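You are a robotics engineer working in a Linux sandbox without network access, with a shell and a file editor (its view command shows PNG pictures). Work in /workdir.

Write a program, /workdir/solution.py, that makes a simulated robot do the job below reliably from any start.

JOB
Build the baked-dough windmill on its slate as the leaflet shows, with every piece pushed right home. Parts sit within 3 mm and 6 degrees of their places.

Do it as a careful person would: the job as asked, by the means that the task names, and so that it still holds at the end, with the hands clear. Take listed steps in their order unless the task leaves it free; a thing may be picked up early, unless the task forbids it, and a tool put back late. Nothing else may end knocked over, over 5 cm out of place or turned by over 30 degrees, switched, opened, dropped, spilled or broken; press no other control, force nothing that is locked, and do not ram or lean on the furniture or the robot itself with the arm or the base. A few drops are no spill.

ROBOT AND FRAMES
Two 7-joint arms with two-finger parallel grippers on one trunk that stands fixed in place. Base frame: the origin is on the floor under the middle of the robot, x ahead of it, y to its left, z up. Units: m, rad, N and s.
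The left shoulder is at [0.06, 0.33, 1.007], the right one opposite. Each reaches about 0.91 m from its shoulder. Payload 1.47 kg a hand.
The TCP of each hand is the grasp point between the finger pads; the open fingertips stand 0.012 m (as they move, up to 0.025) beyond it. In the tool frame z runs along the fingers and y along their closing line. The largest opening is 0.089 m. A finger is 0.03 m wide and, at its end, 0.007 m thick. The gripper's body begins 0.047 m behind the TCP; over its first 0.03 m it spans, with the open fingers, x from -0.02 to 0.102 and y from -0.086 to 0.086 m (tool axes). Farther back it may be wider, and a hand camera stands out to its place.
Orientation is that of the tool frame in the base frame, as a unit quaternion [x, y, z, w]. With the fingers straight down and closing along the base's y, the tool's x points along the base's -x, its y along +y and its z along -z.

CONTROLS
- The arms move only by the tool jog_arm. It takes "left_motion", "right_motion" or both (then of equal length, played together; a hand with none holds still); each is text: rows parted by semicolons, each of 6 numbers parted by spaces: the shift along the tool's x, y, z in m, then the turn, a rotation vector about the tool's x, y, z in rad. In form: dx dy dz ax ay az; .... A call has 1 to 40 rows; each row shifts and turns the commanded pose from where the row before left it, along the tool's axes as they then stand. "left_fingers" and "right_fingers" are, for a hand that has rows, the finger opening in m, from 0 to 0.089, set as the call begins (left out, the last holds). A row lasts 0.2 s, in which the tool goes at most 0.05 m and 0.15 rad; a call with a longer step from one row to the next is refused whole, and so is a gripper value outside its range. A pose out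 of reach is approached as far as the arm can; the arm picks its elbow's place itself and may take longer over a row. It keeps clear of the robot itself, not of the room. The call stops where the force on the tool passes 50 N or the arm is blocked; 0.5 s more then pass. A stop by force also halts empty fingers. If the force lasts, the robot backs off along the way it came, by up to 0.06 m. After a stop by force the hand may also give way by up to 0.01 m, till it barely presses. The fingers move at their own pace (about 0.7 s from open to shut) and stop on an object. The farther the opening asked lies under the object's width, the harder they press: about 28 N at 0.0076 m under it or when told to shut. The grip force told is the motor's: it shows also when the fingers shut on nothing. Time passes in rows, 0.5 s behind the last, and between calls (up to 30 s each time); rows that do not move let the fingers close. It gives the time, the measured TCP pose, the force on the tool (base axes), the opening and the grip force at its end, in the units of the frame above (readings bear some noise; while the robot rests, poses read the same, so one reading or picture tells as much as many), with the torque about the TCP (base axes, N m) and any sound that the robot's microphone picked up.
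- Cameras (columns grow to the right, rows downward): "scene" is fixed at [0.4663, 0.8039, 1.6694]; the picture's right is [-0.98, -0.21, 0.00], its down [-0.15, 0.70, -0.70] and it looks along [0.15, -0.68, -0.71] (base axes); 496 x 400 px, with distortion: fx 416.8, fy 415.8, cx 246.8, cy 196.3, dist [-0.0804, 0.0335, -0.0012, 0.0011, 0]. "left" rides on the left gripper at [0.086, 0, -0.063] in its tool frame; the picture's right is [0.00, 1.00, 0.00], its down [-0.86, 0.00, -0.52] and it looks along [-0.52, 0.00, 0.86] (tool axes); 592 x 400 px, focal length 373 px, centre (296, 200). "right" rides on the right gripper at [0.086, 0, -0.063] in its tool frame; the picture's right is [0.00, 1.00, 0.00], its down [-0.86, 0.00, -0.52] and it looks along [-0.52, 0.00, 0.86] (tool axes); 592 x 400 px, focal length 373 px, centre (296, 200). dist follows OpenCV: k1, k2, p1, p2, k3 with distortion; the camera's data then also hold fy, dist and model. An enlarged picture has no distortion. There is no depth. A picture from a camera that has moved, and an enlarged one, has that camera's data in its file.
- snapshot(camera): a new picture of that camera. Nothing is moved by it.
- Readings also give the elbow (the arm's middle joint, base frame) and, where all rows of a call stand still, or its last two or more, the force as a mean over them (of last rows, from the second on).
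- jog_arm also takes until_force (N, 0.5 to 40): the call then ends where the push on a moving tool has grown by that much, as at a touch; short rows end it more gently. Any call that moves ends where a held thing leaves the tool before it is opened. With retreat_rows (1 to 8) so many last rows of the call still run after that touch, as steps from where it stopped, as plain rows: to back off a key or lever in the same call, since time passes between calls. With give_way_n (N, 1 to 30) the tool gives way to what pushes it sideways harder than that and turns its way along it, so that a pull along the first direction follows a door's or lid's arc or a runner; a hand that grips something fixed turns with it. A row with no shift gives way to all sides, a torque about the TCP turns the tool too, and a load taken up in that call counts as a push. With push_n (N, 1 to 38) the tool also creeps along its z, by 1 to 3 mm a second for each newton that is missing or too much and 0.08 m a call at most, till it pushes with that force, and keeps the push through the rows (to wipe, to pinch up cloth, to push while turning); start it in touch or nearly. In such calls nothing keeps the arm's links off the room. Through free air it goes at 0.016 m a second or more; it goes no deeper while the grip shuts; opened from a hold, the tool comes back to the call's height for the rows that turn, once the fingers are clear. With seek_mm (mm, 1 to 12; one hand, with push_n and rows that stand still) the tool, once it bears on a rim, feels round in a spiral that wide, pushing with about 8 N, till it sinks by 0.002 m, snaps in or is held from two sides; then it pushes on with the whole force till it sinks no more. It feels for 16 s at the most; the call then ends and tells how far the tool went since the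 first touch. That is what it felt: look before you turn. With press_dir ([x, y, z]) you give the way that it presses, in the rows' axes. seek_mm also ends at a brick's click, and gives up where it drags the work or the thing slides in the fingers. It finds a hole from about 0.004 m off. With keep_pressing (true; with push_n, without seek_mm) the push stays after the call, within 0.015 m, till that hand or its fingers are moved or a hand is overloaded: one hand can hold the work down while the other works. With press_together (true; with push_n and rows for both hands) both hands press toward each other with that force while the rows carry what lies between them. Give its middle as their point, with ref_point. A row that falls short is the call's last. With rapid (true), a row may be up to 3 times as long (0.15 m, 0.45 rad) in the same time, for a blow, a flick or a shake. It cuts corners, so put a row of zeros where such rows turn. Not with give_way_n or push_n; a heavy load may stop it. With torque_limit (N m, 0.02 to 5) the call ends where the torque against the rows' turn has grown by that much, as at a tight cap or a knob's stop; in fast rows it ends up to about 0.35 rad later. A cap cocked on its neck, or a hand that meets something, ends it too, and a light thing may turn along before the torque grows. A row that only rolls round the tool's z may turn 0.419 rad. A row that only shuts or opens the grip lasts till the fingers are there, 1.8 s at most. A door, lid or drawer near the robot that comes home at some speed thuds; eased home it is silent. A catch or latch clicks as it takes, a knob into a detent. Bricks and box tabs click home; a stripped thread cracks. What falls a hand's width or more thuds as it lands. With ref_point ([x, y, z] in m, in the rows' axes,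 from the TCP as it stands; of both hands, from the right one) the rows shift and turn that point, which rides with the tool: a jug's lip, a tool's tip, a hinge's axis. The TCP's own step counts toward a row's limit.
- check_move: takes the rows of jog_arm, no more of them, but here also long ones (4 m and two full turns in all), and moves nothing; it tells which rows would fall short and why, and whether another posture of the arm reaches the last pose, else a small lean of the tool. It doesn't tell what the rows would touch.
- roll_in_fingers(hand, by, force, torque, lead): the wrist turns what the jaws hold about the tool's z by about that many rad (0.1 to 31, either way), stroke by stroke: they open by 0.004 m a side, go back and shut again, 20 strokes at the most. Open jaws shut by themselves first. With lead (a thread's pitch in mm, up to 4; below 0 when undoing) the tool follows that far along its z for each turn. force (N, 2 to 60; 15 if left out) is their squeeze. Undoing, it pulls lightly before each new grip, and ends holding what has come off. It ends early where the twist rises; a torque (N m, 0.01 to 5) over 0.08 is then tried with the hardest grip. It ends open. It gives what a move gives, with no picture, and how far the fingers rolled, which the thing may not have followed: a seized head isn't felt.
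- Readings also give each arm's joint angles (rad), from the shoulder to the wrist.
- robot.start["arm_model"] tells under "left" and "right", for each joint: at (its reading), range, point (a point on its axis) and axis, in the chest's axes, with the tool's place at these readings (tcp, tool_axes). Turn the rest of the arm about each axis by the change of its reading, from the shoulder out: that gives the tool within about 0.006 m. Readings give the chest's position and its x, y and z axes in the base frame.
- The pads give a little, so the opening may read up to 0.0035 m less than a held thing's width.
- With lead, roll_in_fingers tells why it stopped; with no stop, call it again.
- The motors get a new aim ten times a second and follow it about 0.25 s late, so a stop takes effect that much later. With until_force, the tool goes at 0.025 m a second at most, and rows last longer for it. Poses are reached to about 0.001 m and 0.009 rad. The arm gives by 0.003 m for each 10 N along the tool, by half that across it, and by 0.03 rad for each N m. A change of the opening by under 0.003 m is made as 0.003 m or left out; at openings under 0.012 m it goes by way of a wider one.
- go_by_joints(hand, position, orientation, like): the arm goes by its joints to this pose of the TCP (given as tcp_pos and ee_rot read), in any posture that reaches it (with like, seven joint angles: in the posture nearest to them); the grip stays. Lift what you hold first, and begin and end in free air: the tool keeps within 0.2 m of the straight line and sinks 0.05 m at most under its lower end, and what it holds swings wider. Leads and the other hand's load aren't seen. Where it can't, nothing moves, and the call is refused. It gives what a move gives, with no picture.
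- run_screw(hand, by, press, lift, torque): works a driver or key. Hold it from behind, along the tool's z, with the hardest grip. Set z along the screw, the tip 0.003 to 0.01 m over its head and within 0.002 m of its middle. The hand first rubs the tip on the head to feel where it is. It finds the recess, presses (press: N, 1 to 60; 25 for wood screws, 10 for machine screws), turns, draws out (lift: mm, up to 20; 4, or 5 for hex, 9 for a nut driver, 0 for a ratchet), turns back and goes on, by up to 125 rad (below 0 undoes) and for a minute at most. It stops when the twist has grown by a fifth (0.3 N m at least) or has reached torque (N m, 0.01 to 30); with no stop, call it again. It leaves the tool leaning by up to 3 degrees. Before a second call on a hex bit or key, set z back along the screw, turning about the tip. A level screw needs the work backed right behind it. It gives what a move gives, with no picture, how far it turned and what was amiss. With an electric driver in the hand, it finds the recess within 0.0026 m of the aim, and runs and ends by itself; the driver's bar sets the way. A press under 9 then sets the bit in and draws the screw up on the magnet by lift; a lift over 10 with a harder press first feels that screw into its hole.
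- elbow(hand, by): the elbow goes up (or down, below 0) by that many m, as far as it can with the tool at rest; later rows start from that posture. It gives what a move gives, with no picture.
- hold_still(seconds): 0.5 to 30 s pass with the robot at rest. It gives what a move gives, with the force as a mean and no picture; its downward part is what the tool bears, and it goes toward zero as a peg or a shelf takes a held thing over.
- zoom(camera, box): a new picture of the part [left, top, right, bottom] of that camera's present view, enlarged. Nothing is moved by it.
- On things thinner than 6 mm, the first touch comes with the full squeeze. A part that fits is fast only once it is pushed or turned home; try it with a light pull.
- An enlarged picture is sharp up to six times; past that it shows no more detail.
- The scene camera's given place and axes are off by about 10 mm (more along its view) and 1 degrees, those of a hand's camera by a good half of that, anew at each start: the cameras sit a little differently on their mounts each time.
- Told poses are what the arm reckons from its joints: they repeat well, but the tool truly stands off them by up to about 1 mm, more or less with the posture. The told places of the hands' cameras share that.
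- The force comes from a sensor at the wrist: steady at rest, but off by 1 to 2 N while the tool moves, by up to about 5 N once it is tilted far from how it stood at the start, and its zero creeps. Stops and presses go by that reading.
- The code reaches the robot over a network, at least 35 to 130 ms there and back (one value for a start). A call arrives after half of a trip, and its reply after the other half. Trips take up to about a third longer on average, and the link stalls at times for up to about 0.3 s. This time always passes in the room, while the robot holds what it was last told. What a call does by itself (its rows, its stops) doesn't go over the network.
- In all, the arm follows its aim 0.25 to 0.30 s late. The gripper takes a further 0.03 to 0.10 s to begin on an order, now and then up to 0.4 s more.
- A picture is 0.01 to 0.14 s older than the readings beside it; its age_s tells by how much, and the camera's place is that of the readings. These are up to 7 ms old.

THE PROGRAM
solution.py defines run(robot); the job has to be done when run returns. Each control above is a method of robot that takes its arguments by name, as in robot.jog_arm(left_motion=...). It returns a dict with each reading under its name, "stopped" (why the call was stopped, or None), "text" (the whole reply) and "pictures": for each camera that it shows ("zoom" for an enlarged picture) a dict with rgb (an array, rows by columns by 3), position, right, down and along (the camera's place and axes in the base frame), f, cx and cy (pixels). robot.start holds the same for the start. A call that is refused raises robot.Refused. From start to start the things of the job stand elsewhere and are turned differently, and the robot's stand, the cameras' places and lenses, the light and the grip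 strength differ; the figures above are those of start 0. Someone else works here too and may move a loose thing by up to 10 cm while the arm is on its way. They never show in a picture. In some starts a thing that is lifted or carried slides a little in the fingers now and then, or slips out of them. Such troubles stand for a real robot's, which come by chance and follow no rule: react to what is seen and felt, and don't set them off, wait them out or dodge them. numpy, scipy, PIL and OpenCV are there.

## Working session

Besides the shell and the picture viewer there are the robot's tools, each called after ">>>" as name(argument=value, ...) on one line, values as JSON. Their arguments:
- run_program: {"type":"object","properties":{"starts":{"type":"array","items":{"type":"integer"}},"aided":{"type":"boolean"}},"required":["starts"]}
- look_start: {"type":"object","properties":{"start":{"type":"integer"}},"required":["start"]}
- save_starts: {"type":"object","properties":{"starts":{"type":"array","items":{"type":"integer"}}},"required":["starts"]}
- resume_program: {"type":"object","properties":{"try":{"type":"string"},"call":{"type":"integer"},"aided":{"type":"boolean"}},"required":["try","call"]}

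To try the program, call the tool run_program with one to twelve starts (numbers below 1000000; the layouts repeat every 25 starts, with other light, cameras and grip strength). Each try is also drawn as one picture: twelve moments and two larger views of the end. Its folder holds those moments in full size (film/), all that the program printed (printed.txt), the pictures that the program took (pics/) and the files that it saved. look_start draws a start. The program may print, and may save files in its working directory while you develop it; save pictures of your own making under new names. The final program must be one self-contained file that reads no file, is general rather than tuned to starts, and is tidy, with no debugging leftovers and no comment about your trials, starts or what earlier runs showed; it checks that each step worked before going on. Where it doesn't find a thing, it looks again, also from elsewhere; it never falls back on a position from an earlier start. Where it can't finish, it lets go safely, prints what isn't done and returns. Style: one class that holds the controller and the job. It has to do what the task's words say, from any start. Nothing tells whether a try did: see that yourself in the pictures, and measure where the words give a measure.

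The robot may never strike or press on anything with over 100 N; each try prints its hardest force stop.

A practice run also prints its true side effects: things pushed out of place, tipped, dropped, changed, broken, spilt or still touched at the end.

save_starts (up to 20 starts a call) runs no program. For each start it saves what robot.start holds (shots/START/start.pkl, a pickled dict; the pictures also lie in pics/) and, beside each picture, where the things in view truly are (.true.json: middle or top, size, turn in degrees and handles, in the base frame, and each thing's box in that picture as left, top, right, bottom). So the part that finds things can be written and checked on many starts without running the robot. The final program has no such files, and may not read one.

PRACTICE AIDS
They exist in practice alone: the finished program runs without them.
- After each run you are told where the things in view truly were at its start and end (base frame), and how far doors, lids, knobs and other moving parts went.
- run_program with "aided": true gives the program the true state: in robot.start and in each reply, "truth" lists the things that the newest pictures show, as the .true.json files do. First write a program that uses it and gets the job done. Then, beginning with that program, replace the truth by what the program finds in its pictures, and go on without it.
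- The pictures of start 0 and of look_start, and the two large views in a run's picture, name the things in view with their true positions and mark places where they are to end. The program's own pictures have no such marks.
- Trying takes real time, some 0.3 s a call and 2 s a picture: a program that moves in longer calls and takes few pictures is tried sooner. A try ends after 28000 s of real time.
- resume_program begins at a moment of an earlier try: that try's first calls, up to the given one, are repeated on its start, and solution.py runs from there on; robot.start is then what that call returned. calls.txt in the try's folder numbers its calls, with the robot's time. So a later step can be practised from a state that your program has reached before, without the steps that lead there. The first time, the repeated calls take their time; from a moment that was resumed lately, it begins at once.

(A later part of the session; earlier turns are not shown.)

```bash
cd /workdir && cat src/g_main.py
```

```text
# ---------------------------------------------------------------- the job

HANDS = ('left', 'right')
OTHER = {'left': 'right', 'right': 'left'}
SIDE = {'left': 1, 'right': -1}
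PARKED = {hand: pose([0.36, 0.5 * side, 1.08], Z * side * 25 * DEG) @ spin(Y, -20) @ spin(X, 180) for hand, side in SIDE.items()}
ABOVE_ALL = TABLE + 0.1
HOVER = 18 * MM
LIFT = 30 * MM
FOUND = 0.3
TRIES = 10
KF, KT = 1, 4
TIPPING = 0.9
FLAT = np.array([5 * MM, 5 * MM, 0.25 * MM, 0.003, 0.003, 0.3])
NEARLY = np.array([1.5 * MM, 1.5 * MM, 0.25 * MM, 0.005, 0.005, 0.03])
FREE = np.array([5 * MM, 5 * MM, 2 * MM, 0.2, 0.2, 0.3])
IN_HAND = np.array([1.5 * MM, 0.4 * MM, 1.5 * MM, 0.008, 0.012, 0.015])
SLID = np.array([5 * MM, 0.3 * MM, 5 * MM, 0.01, 0.15, 0.02])
MISTOLD = np.array([2.5 * MM, 2.5 * MM, 2 * MM, 0.004, 0.004, 0.007])
SEATED = np.array([MM, MM, 0.3 * MM, 0.003, 0.003, 0.02])
HUNG = np.array([1.5 * MM, 1.5 * MM, 1.5 * MM, 0.015, 0.015, 0.015])
LOOSE = np.array([3 * MM, 3 * MM, 3 * MM, 0.015, 0.015, 0.03])
DITHER = 0.7 * MM * np.array([0 * X, 0 * X, X, -X, Y, -Y])
PLAINEST_FIRST = ('gallery deck', 'dark sail', 'roof', 'large storey', 'medium storey', 'small storey', 'light sail', 'two-window wall',
                  'door wall', 'one-window wall', 'picket fence', 'wheat sheaf', 'axle', 'hub cap', 'flour sack', 'doorstep', 'finial')


class Windmill:
    """Drives both arms and builds the mill. A step that goes wrong raises RuntimeError and is tried anew."""

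    def __init__(self, robot):
        self.robot, self.now = robot, robot.start
        self.arms = {hand: arm_model(robot.start, hand) for hand in HANDS}
        self.lenses = {hand: SimpleNamespace(mount=np.eye(4), shift=np.zeros(3), dough=USUAL_DOUGH, focal=robot.start['pictures'][hand]['f'])
                       for hand in HANDS}
        self.kit = kit()
        self.base, self.rack, self.board = self.thing('base'), self.thing('rack'), self.thing('board')
        self.pieces = [self.thing(name) for name, *_ in leaflet()]
        self.built = [self.base]

    def thing(self, name):
        kind = self.kit.get(name)
        return SimpleNamespace(name=name, kind=kind, form=kind and kind.form, frame=None, mark=0, studied=False, hand=None, grasp=None, width=None)

    # ------------------------------------------------------------ the room

    def things(self, *but):
        return [t for t in (self.board, self.rack, self.base, *self.pieces) if t.frame is not None and not any(t is b for b in but)]

    def supports(self):
        return [t for t in (self.board, self.rack, self.base) if t.frame is not None]

    def load(self, hand):
        return next((t for t in self.pieces if t.hand == hand), None)

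    def middle(self, thing):
        return apply(thing.frame, thing.form.middle)

    def cloud(self, *but):
        return np.vstack([np.zeros((0, 3))] + [apply(t.frame, t.form.cloud) for t in self.things(*but)])

    def screens(self, *but):
        """What may hide a thing from a camera."""
        return [(t.form, t.frame, -0.7 * MM if t is self.board or t is self.rack or t is self.base else MM) for t in self.things(*but)]

    def ground(self, spots):
        """The height of the table, board, rack or base at spots."""
        heights = np.full(spots.shape[:-1], TABLE)
        for top in self.supports():
            half = top.form.corners.max(axis=0)[:2] - 2 * MM
            over = np.all(np.abs((spots - top.frame[:2, 3]) @ top.frame[:2, :2]) < half, axis=-1)
            heights = np.where(over, np.maximum(heights, top.frame[2, 3]), heights)
        return heights

    def clearance(self, form, frame, cloud):
        """The room that a shape leaves to things, to the ground (counted twice) and to the leaflet behind the board."""
        corners = apply(frame, form.corners)
        back = max([apply(t.frame, t.form.corners)[:, 0].max() for t in self.supports()], default=0.8) + 15 * MM
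        return min(nearness(form, frame, cloud), 2 * (corners[:, 2] - self.ground(corners[:, :2])).min(),
                   (back + 0.27 * (corners[:, 2] - TABLE) - corners[:, 0]).min())

    # ------------------------------------------------------------ moving

    def tool(self, hand):
        return pose(self.now[hand + '_tcp_pos'] + self.lenses[hand].shift, Rotation.from_quat(self.now[hand + '_ee_rot']).as_rotvec())

    def angles(self, hand):
        return np.array([self.now[hand + '_joint angles']])

    def opening(self, hand):
        return self.now[hand + '_opening']

    def move(self, hand, path=(), opening=None, rest=2, **options):
        """Leads a hand through poses, one a row; tells whether it got to their end without a stop."""
        poses = [self.tool(hand), *path]
        poses = np.array(poses + poses[-1:] * rest)
        steps = inv(poses[:-1]) @ poses[1:]
        rows = [' '.join(f'{value:.6f}' for value in row) for row in np.column_stack([steps[:, :3, 3], turn_of(steps)])]
        if opening is not None:
            options[hand + '_fingers'] = float(np.clip(opening, 0, 0.089))
        for first in range(0, len(rows), 40):
            self.now = self.robot.jog_arm(**{hand + '_motion': '; '.join(rows[first:first + 40])}, **options)
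            if self.now['stopped']:
                break
        load = self.load(hand)
        if load:
            load.frame = self.tool(hand) @ load.grasp
            if not self.gripping(hand):
                load.hand, place = None, self.middle(load)
                load.frame = shifted(load.frame, Z * (self.ground(place[:2]) + 0.01 - place[2]))
                self.lose(load, 'slipped out')
        return not self.now['stopped']

    def glide(self, hand, goal, stride=0.02, **options):
        return self.move(hand, straight(self.tool(hand), goal, stride), **options)

    def gripping(self, hand):
        return self.now[hand + '_finger_force'] > 2

    def room_at(self, hand, tools, opening):
        """For each tool pose in turn: the clearance of the hand with its load, and their lowest point."""
        load, spans = self.load(hand), [round(value / MM) for value in (self.opening(hand), opening or self.opening(hand))]
        cloud = self.cloud(load)
        for tool in tools:
            bodies = [(gripper(max(spans), min(spans)), tool)] + ([(load.form, tool @ load.grasp)] if load else [])
            yield min(self.clearance(*body, cloud) for body in bodies), min(apply(frame, form.corners)[:, 2].min() for form, frame in bodies)

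    def apart(self, hand, postures):
        """Which postures keep an arm well away from the other."""
        other = limbs(self.arms[OTHER[hand]], self.angles(OTHER[hand]))[0]
        return length(limbs(self.arms[hand], postures)[:, :, None] - other).min(axis=(1, 2)) > 0.17

    def ways(self, hand, goal, opening):
        """Paths to a pose that keep clear of all things, the shortest first: straight, or up, across and down."""
        arm, ends = self.arms[hand], (self.tool(hand), goal)
        rooms = [room for room, _ in self.room_at(hand, ends, opening)]
        if length((goal - ends[0])[:3, 3]) < 0.08 and length(turn_of(inv(ends[0]) @ goal)) < 0.5:
            if all(room > min(*rooms, 0.02) - 2 * MM for room, _ in self.room_at(hand, straight(*ends, 0.01), opening)):
                yield straight(*ends)
        shifts = np.array([(-back, 0, up) for up in (0, 0.03, 0.06, 0.1, 0.15, 0.2, 0.26) for back in (0, 0.05, 0.12)])
        vias = [shifted(end, shifts) for end in ends]
        reached = [np.flatnonzero(np.isfinite(effort(arm, via)) | (length(shifts) == 0)) for via in vias]

        @lru_cache(maxsize=None)
        def open_exit(end, index):
            path = straight(ends[end], vias[end][index], 0.012)
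            needs = np.minimum(0.02, min(rooms[end], 3 * MM) - MM + 0.25 * length((path - ends[end])[:, :3, 3]))
            found = list(self.room_at(hand, path, opening))
            return all(room > need for (room, _), need in zip(found, needs)) and found[-1][0] > 0.02 and found[-1][1] > ABOVE_ALL

        for first, last in sorted(product(*reached), key=lambda pair: np.abs(shifts[list(pair)]).sum()):
            if open_exit(0, first) and open_exit(1, last):
                across = swing(arm, vias[0][first], vias[1][last])
                fine = np.vstack([straight(a, b, 0.02) for a, b in zip(across, across[1:])] + [across[:1]])
                if all(room > 0.02 and low > ABOVE_ALL - 0.01 for room, low in self.room_at(hand, fine[RANDOM.permutation(len(fine))], opening)):
                    yield np.vstack([straight(ends[0], vias[0][first]), [vias[0][first]], across, [vias[1][last]], straight(vias[1][last], goal, 0.025)])

    def reach(self, hand, goal, opening=None):
        """Takes a hand to a pose if there is a way; tells whether there was."""
        for path in islice(self.ways(hand, goal, opening), 8):
            postures = postures_along(self.arms[hand], self.angles(hand), path)
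            if postures is not None and self.apart(hand, postures).all():
                if not self.move(hand, path, opening) or length((self.tool(hand) - goal)[:3, 3]) > 0.015:
                    raise RuntimeError(f'the {hand} arm was held up on its way')
                return True
        return False

    def travel(self, hand, goal, opening=None):
        if not self.reach(hand, goal, opening):
            self.park(OTHER[hand])
            self.park(hand)
            if not self.reach(hand, goal, opening):
                raise RuntimeError(f'there is no way for the {hand} hand')

    def drift(self, hand):
        return np.abs(posture(self.arms[hand], self.tool(hand)[None])[0] - self.angles(hand)).max()

    def park(self, hand):
        """Takes a hand out of the way, with its elbow up."""
        goal = PARKED[hand]
        away = length((self.tool(hand) - goal)[:3, 3]) > 0.02
        if away and self.base.frame is not None and self.reach(hand, goal):
            away = False
        elif away and self.tool(hand)[2, 3] < 1:
            self.glide(hand, shifted(self.tool(hand), [-0.03, 0, 1.03 - self.tool(hand)[2, 3]]))
        if away or self.drift(hand) > 0.2:
            self.now = self.robot.go_by_joints(hand=hand, position=(goal[:3, 3] - self.lenses[hand].shift).tolist(),
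                                               like=posture(self.arms[hand], goal[None])[0][0].tolist(),
                                               orientation=Rotation.from_matrix(goal[:3, :3]).as_quat().tolist())

    # ------------------------------------------------------------ looking

    def look(self, hand, target=None, field=0.1):
        """A picture from a hand; with a target, enlarged to about that field (m from top to bottom) around it."""
        lens, whole = self.lenses[hand], np.array([592, 400])
        if target is None:
            picture = self.robot.snapshot(camera=hand)['pictures'][hand]
        else:
            point = apply(inv(self.tool(hand) @ CAMERA @ lens.mount), target)
            half = whole * np.clip(field * lens.focal / point[2] / whole[1], 0.17, 1) / 2
            centre = np.clip(whole / 2 + lens.focal * point[:2] / point[2], half, whole - half)
            picture = self.robot.zoom(camera=hand, box=np.rint([*(centre - half), *(centre + half)]).astype(int).tolist())['pictures']['zoom']
        view = view_of(picture, hand, self.tool(hand)[:3, 3], self.opening(hand), self.lenses)
        view.screens.append((gripper(*[round(self.opening(OTHER[hand]) / MM)] * 2), self.tool(OTHER[hand]), 2 * MM))
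        return view

    def aim(self, hand, points, distance, costs, wrist=None, but=()):
        """Brings a hand's camera to see points, from the cheapest direction that is free; tells whether there was one."""
        arm, target = self.arms[hand], np.mean(points, axis=0)
        ways = np.flatnonzero(costs < 3.5)
        tools = viewpoints(target, SPHERE[ways], distance)
        flat = tools.reshape(-1, 4, 4)
        postures, _ = posture(arm, flat)
        turning = 0.1 * np.abs(postures - self.angles(hand)).sum(axis=1) if wrist is None else 1.5 * np.abs(postures[:, 6] - wrist)
        fit = (apply(flat, gripper(89, 89).corners)[..., 2].min(axis=1) > ABOVE_ALL + 0.005) & self.apart(hand, postures)
        totals = np.where(fit, effort(arm, flat) + turning, np.inf).reshape(len(ways), -1) + costs[ways, None]
        screens = self.screens(*but) + [(gripper(*[round(self.opening(OTHER[hand]) / MM)] * 2), self.tool(OTHER[hand]), 0)]
        for row, way in zip(totals, SPHERE[ways]):
            if row.min() < totals.min() + 4:
                row += 4 * np.mean(np.any([hides(form, apply(inv(frame), points), apply(inv(frame), target - distance * way), margin)
                                           for form, frame, margin in screens], axis=0))
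        order = np.argsort(totals, axis=None)[:min(400, np.isfinite(totals).sum())]
        clear = (tool for tool, (room, _) in zip(flat[order], self.room_at(hand, flat[order], 0.089)) if room > 0.025)
        return any(self.reach(hand, tool, None if self.load(hand) else 0.089) for tool in islice(clear, 0, 40, 8))

    def overview(self, hand, target, heading=0, slant=0, distance=0.33, wrist=0):
        """A list of one picture of a place, or of none where the hand cannot get it in view."""
        return [self.look(hand)] if self.aim(hand, [target], distance, slanting(heading, slant), wrist, self.things()) else []

    def find_base(self):
        """Finds the base in a picture from high up, and takes what is built on it along."""
        kind = self.base.kind
        for hand, target in (('left', (0.64, 0.03)), ('right', (0.64, -0.1)), ('left', (0.55, 0.25)), ('right', (0.55, -0.3))):
            views = self.overview(hand, np.array([*target, TABLE]), distance=0.48)
            self.park(hand)
            if views:
                spots = spots_within(np.subtract(target, 0.25), np.add(target, 0.25), grain(kind.form)).reshape(-1, 2)
                frames = lying(kind.form, headings(kind, np.eye(4)), likely_spots(views, kind.form, spots, on_board, []), on_board)
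                spread = [8 * MM, 8 * MM, 10 * MM, 0.015, 0.015, 0.1]
                best = search(views, kind, frames, spread, [])[0][1]
                mark, frame = max((search(views, kind, (best @ spin(Z, turn))[None], spread, [])[0] for turn in (0, 180)), key=lambda fit: fit[0])
                if mark > 0.2:
                    return self.base_at(levelled(frame, TABLE + 0.034))
        raise RuntimeError('the base is not to be seen')

    def base_at(self, frame):
        for thing in self.built[1:]:
            thing.frame = frame @ inv(self.base.frame) @ thing.frame
        self.base.frame = frame

    def calibrate(self, hand):
        """Finds from the base and the fingers how a camera truly sits and how it shows the dough."""
        start, form, lens = self.base.frame, self.base.form, self.lenses[hand]
        views = [view for wrist in (-1.3, 0, 1.3) for view in self.overview(hand, start[:3, 3], distance=0.31, wrist=wrist)]
        spread = np.concatenate([[8 * MM] * 3, [0.015] * 3, [10 * MM, 10 * MM, 2 * MM, 0.002, 0.002, 0.05], *[[0.5 * MM] * 3 + [0.001] * 3] * len(views)])
< truncated lines 258-560 >
...depth=9 * MM)))
        return stations

    def route(self, thing, seat):
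        """The hold with which to take a piece: to its seat, or to a rest from which it can get there."""
        ideal = seat.parent.frame @ seat.place
        off = apply(inv(ideal), self.middle(thing)) - thing.form.middle
        rise = ideal[:3, 2] * (seat.depth + HOVER - off[2]) if length(off[:2]) < 6 * MM and abs(off[2]) < seat.depth else Z * LIFT
        source, target = self.station(thing, thing.frame, rise, self.near(self.middle(thing), thing)), self.seat_station(thing, seat)
        best = self.link(source, target)
        if not best or best.cost > 6:
            def rough(one, other):
                return min(99, (one.grips.costs + one.least + other.least).min())

            rests, worst = self.rests(thing), best.cost - 1 if best else 20
            for rest in sorted(rests, key=lambda r: rough(source, r) + rough(r, target))[:25]:
                second = self.link(rest, target, min(worst, 2 * worst - rough(source, rest)))
                first = second and self.link(source, rest, 2 * worst - second.cost)
                if first:
                    best, worst = first, (first.cost + second.cost) / 2
            if not best:
                lasts = [rest for rest in sorted(rests, key=lambda r: rough(r, target))[:25] if self.link(rest, target)]
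                order = sorted(rests, key=lambda r: rough(source, r) + min([rough(r, last) for last in lasts], default=np.inf))
                best = next(filter(None, (self.link(source, rest) for rest in order[:25] if lasts)), None)
        if not best:
            self.lose(thing, 'offers no hold that takes it to its seat')
        return best

    # ------------------------------------------------------------ handling

    def pick(self, thing, plan):
        """Takes a piece up."""
        hand, wide = plan.hand, openings(plan.width)[0] * MM
        self.park(OTHER[hand])
        if self.drift(hand) > 0.5:
            self.park(hand)
        self.travel(hand, plan.start @ plan.tool @ BACK_OFF, wide)
        self.spot(thing, [self.look(hand)])
        goal = nearest_alike(thing.kind, thing.frame, plan.start) @ plan.tool
        self.glide(hand, goal @ at_mm(0, 0, -45))
        if not self.glide(hand, goal, 4 * MM, until_force=5):
            if length((self.tool(hand) - goal)[:3, 3]) > 3.5 * MM:
                self.lose(thing, 'could not be reached by the fingers')
            self.glide(hand, shifted(self.tool(hand), Z * MM))
        self.move(hand, opening=plan.width + MM)
        self.move(hand, opening=plan.width - (3 if plan.width < 0.01 else 4) * MM, rest=3)
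        if not self.gripping(hand) or abs(self.opening(hand) - plan.width + MM) > 3 * MM:
            self.lose(thing, 'is not between the fingers')
        thing.hand, thing.width, thing.studied = hand, plan.width, False
        thing.grasp = shifted(inv(plan.tool), (inv(self.tool(hand)) @ goal)[:3, 3] * [1, 0, 1])
        self.glide(hand, shifted(self.tool(hand), plan.rise), 6 * MM, rest=1)

    def let_go(self, hand):
        """Opens the fingers and draws them back."""
        thing = self.load(hand)
        if thing:
            thing.hand = None
        self.move(hand, opening=openings(thing.width)[0] * MM if thing else self.opening(hand) + PLAY * MM, rest=3)
        self.move(hand, np.vstack([straight(self.tool(hand), self.tool(hand) @ at_mm(0, 0, -24), 8 * MM),
                                   straight(self.tool(hand) @ at_mm(0, 0, -24), self.tool(hand) @ BACK_OFF)]))

    def set_down(self, thing, goal):
        hand = thing.hand
        self.travel(hand, shifted(goal, Z * LIFT) @ inv(thing.grasp))
        self.glide(hand, shifted(goal, Z * 12 * MM) @ inv(thing.grasp))
        self.glide(hand, shifted(goal, -Z * 4 * MM) @ inv(thing.grasp), 2 * MM, until_force=3)
        self.let_go(hand)
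        thing.frame = goal

    def slides(self, views, thing):
        """The likeliest poses of a piece that may have slid between the fingers."""
        pivot = self.tool(thing.hand) @ pose(Z * 0.012)
        moves = RANDOM.normal(size=(3000, 6)) * SLID
        fits = search(views, thing.kind, pivot @ pose(moves[:, :3], moves[:, 3:]) @ inv(pivot) @ thing.frame, [MM] * 3 + [0.02] * 3, self.screens(thing))
        return [frame for _, frame in fits[:2] if np.any(np.greater(offset(thing.kind, frame, thing.frame), (2 * MM, 3 * DEG)))]

    def sight(self, eyes, thing, goal, seat, last=None, engaged=False):
        """Fits a held piece and its seat to new pictures, going on from the last fit if that still serves; None if they do not show.

        The fit tells the tool pose at which the piece would be home, and the axes of its seat.
        """
        parent, hand, held, rim = seat.parent, thing.hand, thing.frame, self.rim(thing, seat)
        views = [self.look(eye, (rim + self.middle(thing)) / 2, 0.12) for eye in eyes]
        things, leeways = [thing], [IN_HAND]
        if parent is not self.base:
            things, leeways = [thing, parent], [IN_HAND, SEATED if parent.frame[2, 2] > 0.5 else HUNG]
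        fits = [self.register(views, rim, things, leeways, 8, last)] if last else []
        if not engaged and (not last or max(np.subtract(last.marks, fits[0].marks)) > 0.1):
            for thing.frame in [held, *self.slides(views, thing)]:
                fits += [self.register(views, rim, things, leeways, sweep) for sweep in (8, 28)]
        fit = max(fits, key=lambda fit: sum(fit.marks) + (0.08 if fit.start is held else 0))
        thing.frame, thing.grasp = fit.start, inv(self.tool(hand)) @ fit.start
        found = (fit.moved @ parent.frame if parent is self.base else fit.frames[1]) @ seat.place
        fit.home = shifted(fit.moved @ goal, (found - fit.moved @ parent.frame @ seat.place)[:3, 3]) @ inv(fit.frames[0]) @ self.tool(hand)
        fit.axes = found[:3, :3]
        return fit if min(fit.marks) > FOUND else None

    def rim(self, thing, seat):
        """Where a piece first meets its seat."""
        return apply(seat.parent.frame @ seat.place, Z * (seat.depth + min(0, thing.form.corners[:, 2].min())))

    def short_of(self, thing, fit):
        """By what shift and turn, in the axes of its seat, a held piece is off its place."""
        return (miss((fit.home @ thing.grasp)[None], thing.frame[None])[0].reshape(2, 3) @ fit.axes).ravel()

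    def line_up(self, eyes, thing, goal, seat, aside):
        """Brings a held piece just before its seat, aimed a little to one side; gives the last fit."""
        fit, level = None, goal[2, 2] ** 2 < 0.5
        for _ in range(4):
            fit = self.sight(eyes, thing, goal, seat, fit)
            if not fit:
                self.base.mark = 0
                raise RuntimeError(f'the {thing.name} or its seat does not look as it should')
            fit.home = shifted(fit.home, aside)
            error = self.short_of(thing, fit)
            self.glide(thing.hand, shifted(fit.home, fit.axes[:, 2] * (seat.depth + 6 * MM)), 6 * MM)
            if length(error[:2]) < (0.8 if level else 1.5) * MM and length(error[3:]) < 0.02:
                break
        return fit

    def lower_in(self, thing, seat, fit):
        """Presses a piece down into its seat; tells whether it may be let go.

        The grip narrows a socket, so a piece that has one only comes down the last of the way as the fingers open.
        """
        self.glide(thing.hand, shifted(fit.home, fit.axes[:, 2] * -3 * MM), 2 * MM, until_force=7 if seat.parent is self.base else 4)
        return self.short_of(thing, fit)[2] < (seat.depth + MM if thing.form.holes else 3 * MM)

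    def slide_in(self, eyes, thing, goal, seat, fit):
        """Pushes a piece level into its seat; tells whether it is home.

        The tower tips under a push that is too light to be felt on the move, so the hand goes by stages and feels and looks between them.
        """
        hand, axis = thing.hand, fit.axes[:, 2]
        calm = self.felt(hand)
        for stage, height in enumerate(np.linspace(seat.depth - 4.5 * MM, 2.5 * MM, int(seat.depth / 0.01) + 1)):
            if not self.glide(hand, shifted(fit.home, axis * height), 2 * MM, until_force=4):
                return False
            push = (self.felt(hand) - calm) @ axis / TIPPING
            if stage == 0 or push > 0.5:
                seen = self.sight(eyes, thing, goal, seat, fit, engaged=True)
                if push + ((self.short_of(thing, seen)[2] - height) / (4 * MM) if seen else push / 2) > 1:
                    return False
        self.glide(hand, shifted(fit.home, axis * -0.7 * MM), MM, until_force=4)
        return True

    def felt(self, hand):
        self.now = self.robot.hold_still(seconds=1)
        return np.array(self.now[hand + '_force'])

    def insert(self, thing, goal, seat):
        """Brings a held piece before its seat, lines it up by both cameras and pushes it home.

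        A level one is aimed a little high, as an axle lifts easily; one on the tower toward its axis, so that the play does not add up.
        """
        hand, ideal = thing.hand, seat.parent.frame @ seat.place
        level, lean = ideal[2, 2] < 0.5, (apply(self.base.frame, TOWER) - ideal[:3, 3]) * [1, 1, 0]
        bias = Z * 0.3 * MM if level else np.clip(0.6 * lean, -0.6 * MM, 0.6 * MM) * (length(lean) < 0.01)
        self.travel(hand, shifted(goal, ideal[:3, 2] * (seat.depth + HOVER)) @ inv(thing.grasp))
        eyes = self.watch(hand, thing, self.rim(thing, seat))
        for count, aside in enumerate(DITHER):
            fit = self.line_up(eyes, thing, goal, seat, ideal[:3, :3] @ aside if count else bias)
            if self.slide_in(eyes, thing, goal, seat, fit) if level else self.lower_in(thing, seat, fit):
                self.let_go(hand)
                thing.frame = ideal
                return self.verify(thing, eyes)
            self.glide(hand, shifted(self.tool(hand), fit.axes[:, 2] * (seat.depth + 10 * MM - self.short_of(thing, fit)[2])), 3 * MM)
        raise RuntimeError(f'the {thing.name} does not go in')

    def sits(self, thing, views):
        """Whether pictures show a piece where it should be on the mill, and the pose that they show."""
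        fit = max((self.register(views, self.middle(thing), [thing], [LOOSE], sweep) for sweep in (8, 28)), key=lambda fit: sum(fit.marks))
        frame, thing.mark = inv(fit.moved) @ fit.frames[0], fit.marks[1]
        shift, angle = offset(thing.kind, frame, thing.frame)
        return thing.mark > FOUND and shift < 2.5 * MM and angle < 4 * DEG + 1.5 * MM / thing.form.radius, frame

    def verify(self, thing, eyes):
        """Checks that a piece that was let go sits right, if need be from more sides, and notes where it is within its play."""
        good, frame = self.sits(thing, [self.look(eye, self.middle(thing), field) for eye in eyes for field in (0.12, 1)])
        if not good:
            views = self.study(thing, 0.15)
            good, frame = self.sits(thing, views) if views else (good, frame)
        if not good:
            thing.frame = frame
            raise RuntimeError(f'the {thing.name} does not sit right')
        thing.frame = shifted(thing.frame, (apply(frame, thing.form.middle) - self.middle(thing)) * [1, 1, 0])

    def place(self, thing, goal, station):
        if station.seat:
            self.insert(thing, goal, station.seat)
        else:
            self.set_down(thing, goal)

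    def put_away(self, thing):
        """Lays a held piece on the board: in a steady stance if the hold allows one, else as it hangs."""
        side, grips = HANDS.index(thing.hand), holds(thing.kind)
        hold = length((grips.tools - inv(thing.grasp))[:, :3].reshape(-1, 12)).argmin()
        self.park(OTHER[thing.hand])
        for rest in sorted(self.rests(thing), key=lambda r: r.least[side, hold] + (5 if r.seat else 0)):
            while not self.probe(rest, side, hold):
                pass
            if np.isfinite(rest.least[side, hold]):
                return self.place(thing, rest.frames[self.best_turn(rest, side, hold)], rest)
        self.abandon(thing)

    def abandon(self, thing):
        """Lowers a piece from the parked hand until it or the hand meets the board, and lets it go."""
        hand = thing.hand
        self.park(OTHER[hand])
        self.park(hand)
        for spot in self.free_spots(thing, 6):
            if self.reach(hand, shifted(self.tool(hand), [*spot, ABOVE_ALL + 2 * thing.form.radius] - self.middle(thing))):
                self.glide(hand, shifted(self.tool(hand), Z * (TABLE - self.middle(thing)[2])), 4 * MM, until_force=4)
                break
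        self.let_go(hand)
        thing.mark = 0

    def clear_hands(self):
        """Draws empty hands back from whatever they are close to."""
        for hand in HANDS:
            if not self.load(hand) and next(self.room_at(hand, [self.tool(hand)], None))[0] < 0.015:
                self.let_go(hand)

    def mount(self, name, carrier, place, depth):
        """One step of the leaflet, tried until the piece sits right."""
        seat = SimpleNamespace(parent=next(t for t in self.built if t.name == carrier), place=place, depth=depth)
        spares = [t for t in self.pieces if t.name == name and not any(t is b for b in self.built)]
        thing = min(spares, key=lambda t: length(self.middle(t) - apply(seat.parent.frame, place[:3, 3])))
        for _ in range(TRIES):
            try:
                self.clear_hands()
                if thing.hand:
                    self.put_away(thing)
                if thing.mark < FOUND + 0.1 and not thing.studied:
                    self.seek(thing)
                plan = self.route(thing, seat)
                self.pick(thing, plan)
                self.place(thing, plan.goal, plan.target)
                if plan.target.seat is seat:
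                    return self.built.append(thing)
            except (RuntimeError, self.robot.Refused) as trouble:
                print(f'Trying again: {trouble}.')
        raise RuntimeError(f'the {name} could not be mounted')

    def finish(self):
        """Leaves both hands empty and out of the way."""
        self.clear_hands()
        for hand in HANDS:
            if self.load(hand):
                self.abandon(self.load(hand))
            self.park(hand)

    def build(self):
        try:
            self.survey()
            for name, carrier, seat, depth in leaflet():
                self.mount(name, carrier, seat, depth * MM)
        except (RuntimeError, self.robot.Refused) as trouble:
            print(f'Stopped: {trouble}. Not mounted: {", ".join(name for name, *_ in leaflet()[len(self.built) - 1:])}.')
        try:
            self.finish()
        except (RuntimeError, self.robot.Refused) as trouble:
            print(f'The hands could not be put away: {trouble}.')


def run(robot):
    Windmill(robot).build()
```

```bash
cd /workdir && sed -n 250,565p src/g_main.py
```

```text
            thing.frame = frame @ inv(self.base.frame) @ thing.frame
        self.base.frame = frame

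    def calibrate(self, hand):
        """Finds from the base and the fingers how a camera truly sits and how it shows the dough."""
        start, form, lens = self.base.frame, self.base.form, self.lenses[hand]
        views = [view for wrist in (-1.3, 0, 1.3) for view in self.overview(hand, start[:3, 3], distance=0.31, wrist=wrist)]
        spread = np.concatenate([[8 * MM] * 3, [0.015] * 3, [10 * MM, 10 * MM, 2 * MM, 0.002, 0.002, 0.05], *[[0.5 * MM] * 3 + [0.001] * 3] * len(views)])

        def placing(numbers):
            back, frame = inv(pose(numbers[:3], numbers[3:6])), nudged(start, start[:3, 3], numbers[6:12])
            slips = numbers[12:].reshape(-1, 2, 3)
            return [back @ inv(view.told @ pose(*slip)) @ frame for view, slip in zip(views, slips)] + [back @ inv(CAMERA)] * len(views)

        numbers, frame = np.zeros(len(spread)), start
        for reaches, own in (((32, 12, 8, 6), []), ((5, 3, 2), []), ((8, 6, 4, 3), views), ((2, 1.5), views)):
            seen = [sighting(view, form, frame, view.screens) for view in views]
            numbers = adjust(seen + [finger_sighting(view) for view in own], placing, spread, reaches, numbers)
            lens.mount, frame = pose(numbers[:3], numbers[3:6]), nudged(start, start[:3, 3], numbers[6:12])
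        if len(views) < 2 or agreement(seen, placing(numbers))[0] < FOUND:
            lens.mount = np.eye(4)
            raise RuntimeError(f'the {hand} camera does not show the base where it should be')
        lens.dough = np.median(np.vstack([rgb[colours == 'brown'] for rgb, colours in (colours_seen(v, form, frame, []) for v in views)]), axis=0)
        if hand == HANDS[0]:
            self.base_at(levelled(frame, start[2, 3]))
        lens.shift = (self.base.frame - frame)[:3, 3]
        views[1].told = shifted(views[1].told, lens.shift)
        return views[1:2]

    def scan(self, hand):
        """Pictures of a hand's half of the board, from above and from aslant."""
        side, views = SIDE[hand], []
        for back, out, heading, slant in ((0.19, 0.08, 0, 0), (0.1, 0.3, 60, 45), (0, 0.31, 0, 0), (0.18, 0.35, 0, 0), (0.12, 0.27, -70, 45)):
            views += self.overview(hand, self.base.frame[:3, 3] + [-back, out * side, -0.02], heading * side, slant)
        self.park(hand)
        return views

    def survey(self):
        """Calibrates both cameras and finds everything."""
        views = []
        for hand in HANDS:
            self.park(hand)
        self.find_base()
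        for hand in HANDS:
            views += self.calibrate(hand) + self.scan(hand)
        self.board.form, self.board.frame = find_board(views, self.base.frame[:2, 3], TABLE + 0.012)
        self.find_pieces(views)
        self.tell_apart(*self.pieces[:2])

    def find_pieces(self, views):
        kind, spots = self.rack.kind, self.spots(grain(self.rack.form))
        spots = spots[np.all([np.isclose(self.ground(spots + 0.08 * way), on_board(spots)) for way in SPHERE[240:260, :2]], axis=0)]
        frames = lying(kind.form, headings(kind, np.eye(4)), spots, on_board)
        self.rack.frame = levelled(search(views, kind, frames, FLAT, self.screens() + [(self.base.form, self.base.frame, MM)])[0][1], TABLE + 0.026)
        for thing in sorted(self.pieces, key=lambda t: PLAINEST_FIRST.index(t.name)):
            usual = {'doorstep': thing.kind.stances, 'axle': [upright(X)]}.get(thing.name, [np.eye(4)])
            self.hunt(thing, views, usual, self.spots(grain(thing.form)))

    def spots(self, step, around=None, within=np.inf):
        """A grid over the board and the table beside it."""
        corners = apply(self.board.frame, self.board.form.corners)[:, :2]
        spots = spots_within(corners.min(axis=0) - [0.05, 0.1], corners.max(axis=0) + [0.03, 0.1], step).reshape(-1, 2)
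        return spots if around is None else spots[length(spots - around[:2]) < within]

    def hunt(self, thing, views, stances, spots):
        """Finds a piece that lies in one of some stances, or stands in the rack, at one of some spots."""
        kind, others = thing.kind, self.screens(thing)
        spots = likely_spots(views, kind.form, spots, self.ground, others)
        racked = np.isclose(self.ground(spots), self.rack.frame[2, 3])
        turns, fits = np.vstack([headings(kind, stance) for stance in stances]), []
        loose = spots if thing.frame is not None else spots[~racked]
        if len(loose):
            fits += search(views, kind, lying(kind.form, turns, loose, self.ground), FREE if len(stances) > 1 else FLAT, others)
        if kind.sunk is not None and racked.any():
            frames = lying(kind.form, headings(kind, np.eye(4)), spots[racked], self.ground)
            frames[:, 2, 3] = self.rack.frame[2, 3] - kind.sunk * MM
            fits += search(views, kind, frames, FLAT, others)
        thing.mark, thing.frame = max(fits, key=lambda fit: fit[0], default=(0, pose([*spots[0], TABLE])))
        return thing.mark > FOUND

    def hand_for(self, place):
        return 'left' if place[1] > 0 else 'right'

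    def study(self, thing, field):
        """Pictures of the place of a piece from three sides."""
        place = self.middle(thing)
        hand, views = self.hand_for(place), []
        self.park(OTHER[hand])
        for heading, slant in ((70, 45), (0, 0), (-70, 45)):
            if self.aim(hand, [place], 0.28, slanting(heading, slant), but=[thing]):
                views.append(self.look(hand, place, field))
        return views

    def tell_apart(self, one, other):
        """Looks two pieces of the same outline in the face, and swaps them if they were taken for each other."""
        margin = 0
        for thing, rival in ((one, other), (other, one)):
            hand, costs = self.hand_for(self.middle(thing)), 4 * np.abs(np.abs(SPHERE @ thing.frame[:3, 1]) - 0.7) + 4 * (SPHERE[:, 2] + 0.7) ** 2
            if self.aim(hand, apply(thing.frame, box(40, 8, (10, 40)) * MM), 0.28, costs, but=[thing]):
                views = [self.look(hand, self.middle(thing), 0.15)]
                own, swapped = (refine(views, t.form, thing.frame, NEARLY, (4, 2), self.screens(thing))[1] for t in (thing, rival))
                margin += own - swapped
        if margin < 0:
            one.frame, other.frame = other.frame, one.frame

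    def seek(self, thing):
        """Finds a piece anew: where it was, then near there, then anywhere."""
        kind = thing.kind
        for within in (0, 0.14, np.inf):
            last = thing.frame
            if within:
                views = self.study(thing, 0.32) if within < 1 else self.scan('left') + self.scan('right')
                self.hunt(thing, views, kind.stances, self.spots(grain(kind.form), self.middle(thing), within))
            views, place, others = self.study(thing, 0.2), self.middle(thing), self.screens(thing)
            if views:
                frame, mark, _ = refine(views, kind.form, thing.frame, NEARLY, (5, 3, 2, 1.5), others)
                fits = [(mark * colouring(views, kind.form, frame, others) + 0.08, frame)]
                for stances, bonus in (([np.eye(4)], 0.06), (kind.stances, 0.03), (list(map(upright, directions(60))), 0)):
                    self.hunt(thing, views, stances, self.spots(grain(kind.form) * 0.7, place, 0.025))
                    fits.append((thing.mark + bonus, thing.frame))
                thing.mark, thing.frame = max(fits, key=lambda fit: fit[0])
                thing.studied = thing.mark > FOUND
                if thing.studied:
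                    return
            thing.frame = last
        raise RuntimeError(f'the {thing.name} is not to be seen')

    def settled(self, thing):
        """The pose of a piece; where it nearly rests flat or stands in a hole, made so."""
        kind, frame = thing.kind, thing.frame
        ups = (np.array([np.eye(4), *kind.stances])[:, None] @ kind.alike)[..., 2, :3].reshape(-1, 3) @ frame[:3, :3].T
        up = ups[ups[:, 2].argmax()]
        frame = nudged(frame, self.middle(thing), np.append(np.zeros(3), turn_of(upright(up))))
        feet = apply(frame, kind.form.feet)
        lifts = [(self.ground(feet[:, :2]) - feet[:, 2]).max()]
        if kind.sunk is not None and frame[2, 2] > 0.999:
            lifts.append(self.ground(frame[:2, 3]) - kind.sunk * MM - frame[2, 3])
        lift = min(lifts, key=abs)
        return shifted(frame, Z * lift) if up[2] > np.cos(6 * DEG) and abs(lift) < 4 * MM else thing.frame

    def spot(self, thing, views):
        """Checks in new pictures that a piece is where it was, and takes its place from them."""
        frame, mark, count = refine(views, thing.form, self.settled(thing), NEARLY, (7, 5, 3, 2), self.screens(thing))
        if mark > FOUND:
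            thing.frame = frame
        elif count > 30 and (mark < FOUND / 2 or not thing.studied):
            self.lose(thing, 'does not show where it was')

    def lose(self, thing, trouble):
        thing.mark, thing.studied = 0, False
        raise RuntimeError(f'the {thing.name} {trouble}')

    def register(self, views, about, things, leeways, sweep, last=None):
        """Fits the mill, and things that each have some leeway, to pictures from one hand and then from the other.

        Gives how the mill seems moved to the first hand, the things' poses, marks for the mill and for each thing, and
        the fitted numbers, from which a later fit may go on.
        """
        mill = [t for t in self.built if not any(t is thing for thing in things)]
        pivots, sizes, spread = [], [], [MISTOLD, 1.3 * MISTOLD]
        for thing, leeway in zip(things, leeways):
            pivots.append(framed(self.middle(thing), *self.tool(thing.hand)[:3, :3].T) if thing.hand else pose(self.middle(thing)))
            squash = min(1, self.opening(thing.hand) / thing.width) if thing.hand else 1
            sizes.append(np.array([squash ** -0.3, squash, squash ** -0.3, 1]))
            spread += [leeway, 0.006 + (1 - squash) * np.array([0.15, 0.3])]
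        spread = np.concatenate(spread)

        def placed(numbers, sized=True):
            moved = nudged(np.eye(4), about, numbers[:6])
            return [moved] + [(pivot if thing.hand else moved @ pivot) @ pose(row[:3], row[3:6])
                              @ (np.diag(size + [row[6], row[7], row[6], 0]) if sized else np.eye(4)) @ inv(pivot) @ thing.frame
                              for thing, row, pivot, size in zip(things, numbers[12:].reshape(-1, 8), pivots, sizes)]

        def cameras(numbers):
            return [camera(view) if view.hand == views[0].hand else nudged(camera(view), about, numbers[6:12]) for view in views]

        def placing(numbers):
            backs = inv(np.array(cameras(numbers)))
            return [back @ frame for frame in placed(numbers) for back in backs]

        numbers = expected = last.numbers if last else np.zeros(len(spread))
        for reaches, together in (((28, 6), True), ((sweep, 6, 4), False), ((3, 2, 2), False))[bool(last):]:
            moved, *frames = placed(numbers)
            posed = [(t, moved @ t.frame) for t in mill] + list(zip(things, placed(numbers, False)[1:]))
            rest = self.screens(*self.built, *things)
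            seen = [[] for _ in range(1 + len(things))]
            for view, eye in zip(views, cameras(numbers)):
                back = camera(view) @ inv(eye)
                screens = [(form, frame if form is view.screens[0][0] else back @ frame, margin) for form, frame, margin in view.screens + rest]
                sights = [sighting(view, t.form, back @ frame, screens + [(u.form, back @ f, -0.7 * MM if u is self.base else 0.5 * MM) for u, f in posed if u is not t])
                          for t, frame in posed]
                joined = [i for i, (t, _) in enumerate(posed) if i < len(mill) or (together and not t.hand)]
                seen[0].append(merged(view, [(sights[i], posed[i][0].frame) for i in joined]))
                for i in range(len(mill), len(posed)):
                    seen[1 + i - len(mill)].append(merged(view, []) if i in joined else sights[i])
            numbers = adjust(sum(seen, []), placing, spread / (KT if last else KF), reaches, numbers, expected)
        shown = np.array(placing(numbers)).reshape(-1, len(views), 4, 4)
        moved, *frames = placed(numbers, False)
        return SimpleNamespace(moved=moved, frames=frames, marks=[agreement(*pair)[0] for pair in zip(seen, shown)], numbers=numbers, start=things[0].frame)

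    def watch(self, hand, thing, rim):
        """Sets the other hand to see a held piece and a place, about along the closing line; gives the hands that see them."""
        skin = apply(thing.frame, thing.form.skin)
        lead = skin[np.argsort(length(skin - rim))[:len(skin) // 3]].mean(axis=0)
        points = [*(rim + 0.008 * SPHERE[::50] * [1, 1, 0] + [0, 0, 2 * MM]), *(lead + 0.008 * SPHERE[::50])]
        own = unit(rim - (self.tool(hand) @ CAMERA)[:3, 3])
        costs = 4 * np.maximum(0.8 - np.abs(SPHERE @ self.tool(hand)[:3, 1]), 0) + 2 * (SPHERE @ own) ** 2 + 2 * (SPHERE[:, 2] + 0.5) ** 2
        return [hand, OTHER[hand]] if self.aim(OTHER[hand], points, 0.33, costs, but=[thing]) else [hand]

    # ------------------------------------------------------------ choosing holds

    def station(self, thing, frame, rise, cloud):
        """What each hold costs each hand at a pose of a piece that is entered or left by a rise; at first only as bounds."""
        grips, frames, up = holds(thing.kind), frame @ thing.kind.alike, unit(rise)
        heads = frames[:, None] @ grips.heads
        floor = max((apply(frame, thing.form.corners) @ up).min(), self.ground(apply(frame, thing.form.middle)[:2]) if up[2] > 0.9 else -np.inf)
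        dips = np.full(heads.shape[:2], -floor)
        for width in set(grips.spans):
            dips[:, grips.spans == width] += (up @ heads[:, grips.spans == width, :3, :3] @ gripper(*openings(width)).corners.T).min(axis=-1)
        gaps = np.float32(2 * (up @ frames[:, :3] @ grips.tools[:, :, 3].T + dips[:, grips.group]))
        hopeful = heads[..., :3, 3] @ up + dips > -0.025
        efforts = np.full((2, *hopeful.shape), np.inf, np.float32)
        efforts[:, hopeful] = self.efforts(heads[hopeful], rise)
        return SimpleNamespace(grips=grips, frames=frames, rise=rise, cloud=cloud, gaps=gaps, efforts=efforts, exact=np.zeros(gaps.shape, bool),
                               least=(efforts[..., grips.group] + crowding(gaps)).min(axis=1), seat=None)

    def efforts(self, tools, rise):
        poses = np.vstack([tools, tools @ BACK_OFF, shifted(tools, rise)])
        slant = 0.3 * np.arccos(np.clip(-tools[:, :3, 2] @ unit(rise), -1, 1)) + 3 * np.maximum((tools @ CAMERA)[:, :3, 2] @ unit(rise) + 0.2, 0)
        return [effort(self.arms[hand], poses).reshape(3, -1).max(axis=0) + slant for hand in HANDS]

    def best_turn(self, station, side, hold):
        return (station.efforts[side, :, station.grips.group[hold]] + crowding(station.gaps[:, hold])).argmin()

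    def probe(self, station, side, hold):
        """Makes the cost of a hold at a station exact; tells whether it was so already."""
        grips, turn = station.grips, self.best_turn(station, side, hold)
        if station.exact[turn, hold]:
            return True
        tool, form = station.frames[turn] @ grips.tools[hold], gripper(*openings(grips.widths[hold]))
        gap = station.gaps[turn, hold]
        for frame, slack in ((tool, 0), (tool @ at_mm(0, 0, -18), 0), (tool @ at_mm(0, 0, -40), MM), (tool @ BACK_OFF, 8 * MM),
                             (shifted(tool, station.rise / 2), 0), (shifted(tool, station.rise), MM)):
            if gap > -3 * MM:
                gap = min(gap, self.clearance(form, frame, station.cloud) - slack)
        kin = np.flatnonzero(grips.group == grips.group[hold])
        station.gaps[turn, kin] = np.minimum(station.gaps[turn, kin], np.where(station.exact[turn, kin], np.inf,
                                                                              gap + length((grips.tools[kin] - grips.tools[hold])[:, :3, 3])))
        station.exact[turn, hold] = True
        station.least[:, kin] = (station.efforts[:, :, grips.group[hold], None] + crowding(station.gaps[:, kin])).min(axis=1)
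        return False

    def link(self, source, target, worst=np.inf):
        """The cheapest hold that serves at two stations, or None."""
        grips, best, probes = source.grips, None, 0
        untried = np.tile(grips.costs, (2, 1))
        while probes < 3000:
            totals = untried + source.least + target.least
            side, hold = np.unravel_index(totals.argmin(), totals.shape)
            if totals[side, hold] >= (best.cost - 0.05 - 0.002 * probes if best else worst):
                break
            cost, exact = totals[side, hold], False
            while not exact and cost < totals[side, hold] + 1:
                exact = all(self.probe(end, side, hold) for end in sorted((source, target), key=lambda end: -end.least[side, hold]))
                cost, probes = grips.costs[hold] + source.least[side, hold] + target.least[side, hold], probes + 1
            if exact:
                untried[side, hold] = np.inf
                start, goal = (end.frames[self.best_turn(end, side, hold)] for end in (source, target))
                if cost < (best.cost if best else worst) and all(np.isfinite(self.efforts((frame @ grips.tools[hold])[None], end.rise)[side])
                                                                 for frame, end in ((start, source), (goal, target))):
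                    best = SimpleNamespace(cost=cost, hand=HANDS[side], tool=grips.tools[hold], width=grips.widths[hold],
                                           start=start, rise=source.rise, goal=goal, target=target)
        return best

    def free_spots(self, thing, count):
        """Places on the board with the most room round them."""
        spots = self.spots(0.01)
        reach = thing.form.radius * 0.6
        level = np.all([np.isclose(self.ground(spots + reach * way), self.board.frame[2, 3]) for way in SPHERE[240:260, :2]], axis=0)
        spots = spots[level]
        room = KDTree(self.cloud(thing, self.board)[::3, :2]).query(spots)[0] - thing.form.radius
        merit, chosen = np.minimum(room, 0.05) - 0.05 * length(spots - [0.52, 0]), []
        while len(chosen) < count and (room > 0.008).any():
            chosen.append(spots[np.where(room > 0.008, merit, -1).argmax()])
            room[length(spots - chosen[-1]) < 0.13] = 0
        return chosen

    def seat_station(self, thing, seat):
        goal = seat.parent.frame @ seat.place
        station = self.station(thing, goal, goal[:3, 2] * (seat.depth + HOVER), self.near(goal[:3, 3], thing))
        station.seat = seat
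        return station

    def near(self, place, but):
        cloud = self.cloud(but)
        return cloud[length(cloud - place) < 0.3]

    def rests(self, thing):
        """Stations at which a piece may be set down to be taken anew: on the board, or with its tab in a free slot."""
        kind, stations = thing.kind, []
        for spot in self.free_spots(thing, 3):
            cloud = self.near([*spot, TABLE], thing)
            for stance in kind.steady:
                folds = np.sum(kind.alike[:, :3, :3] @ stance[2, :3] @ stance[2, :3] > 0.999)
                for turn in spin(Z, np.arange(0, 360 / folds, 30)) @ stance @ pose(-kind.form.middle):
                    height = self.board.frame[2, 3] - apply(turn, kind.form.corners)[:, 2].min()
                    stations.append(self.station(thing, shifted(turn, [*spot, height]), Z * LIFT, cloud))
        for (x, y), turn in product(((0, -11), (-72, -70), (72, -70)), (0, 180)) if kind.sunk == 0 else ():
            place = at_mm(x, y, 0) @ spin(Z, turn)
            if nearness(kind.form, self.base.frame @ place, self.cloud(thing, self.base)) > 3 * MM:
                stations.append(self.seat_station(thing, SimpleNamespace(parent=self.base, place=place, depth=9 * MM)))
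        return stations

    def route(self, thing, seat):
        """The hold with which to take a piece: to its seat, or to a rest from which it can get there."""
        ideal = seat.parent.frame @ seat.place
```

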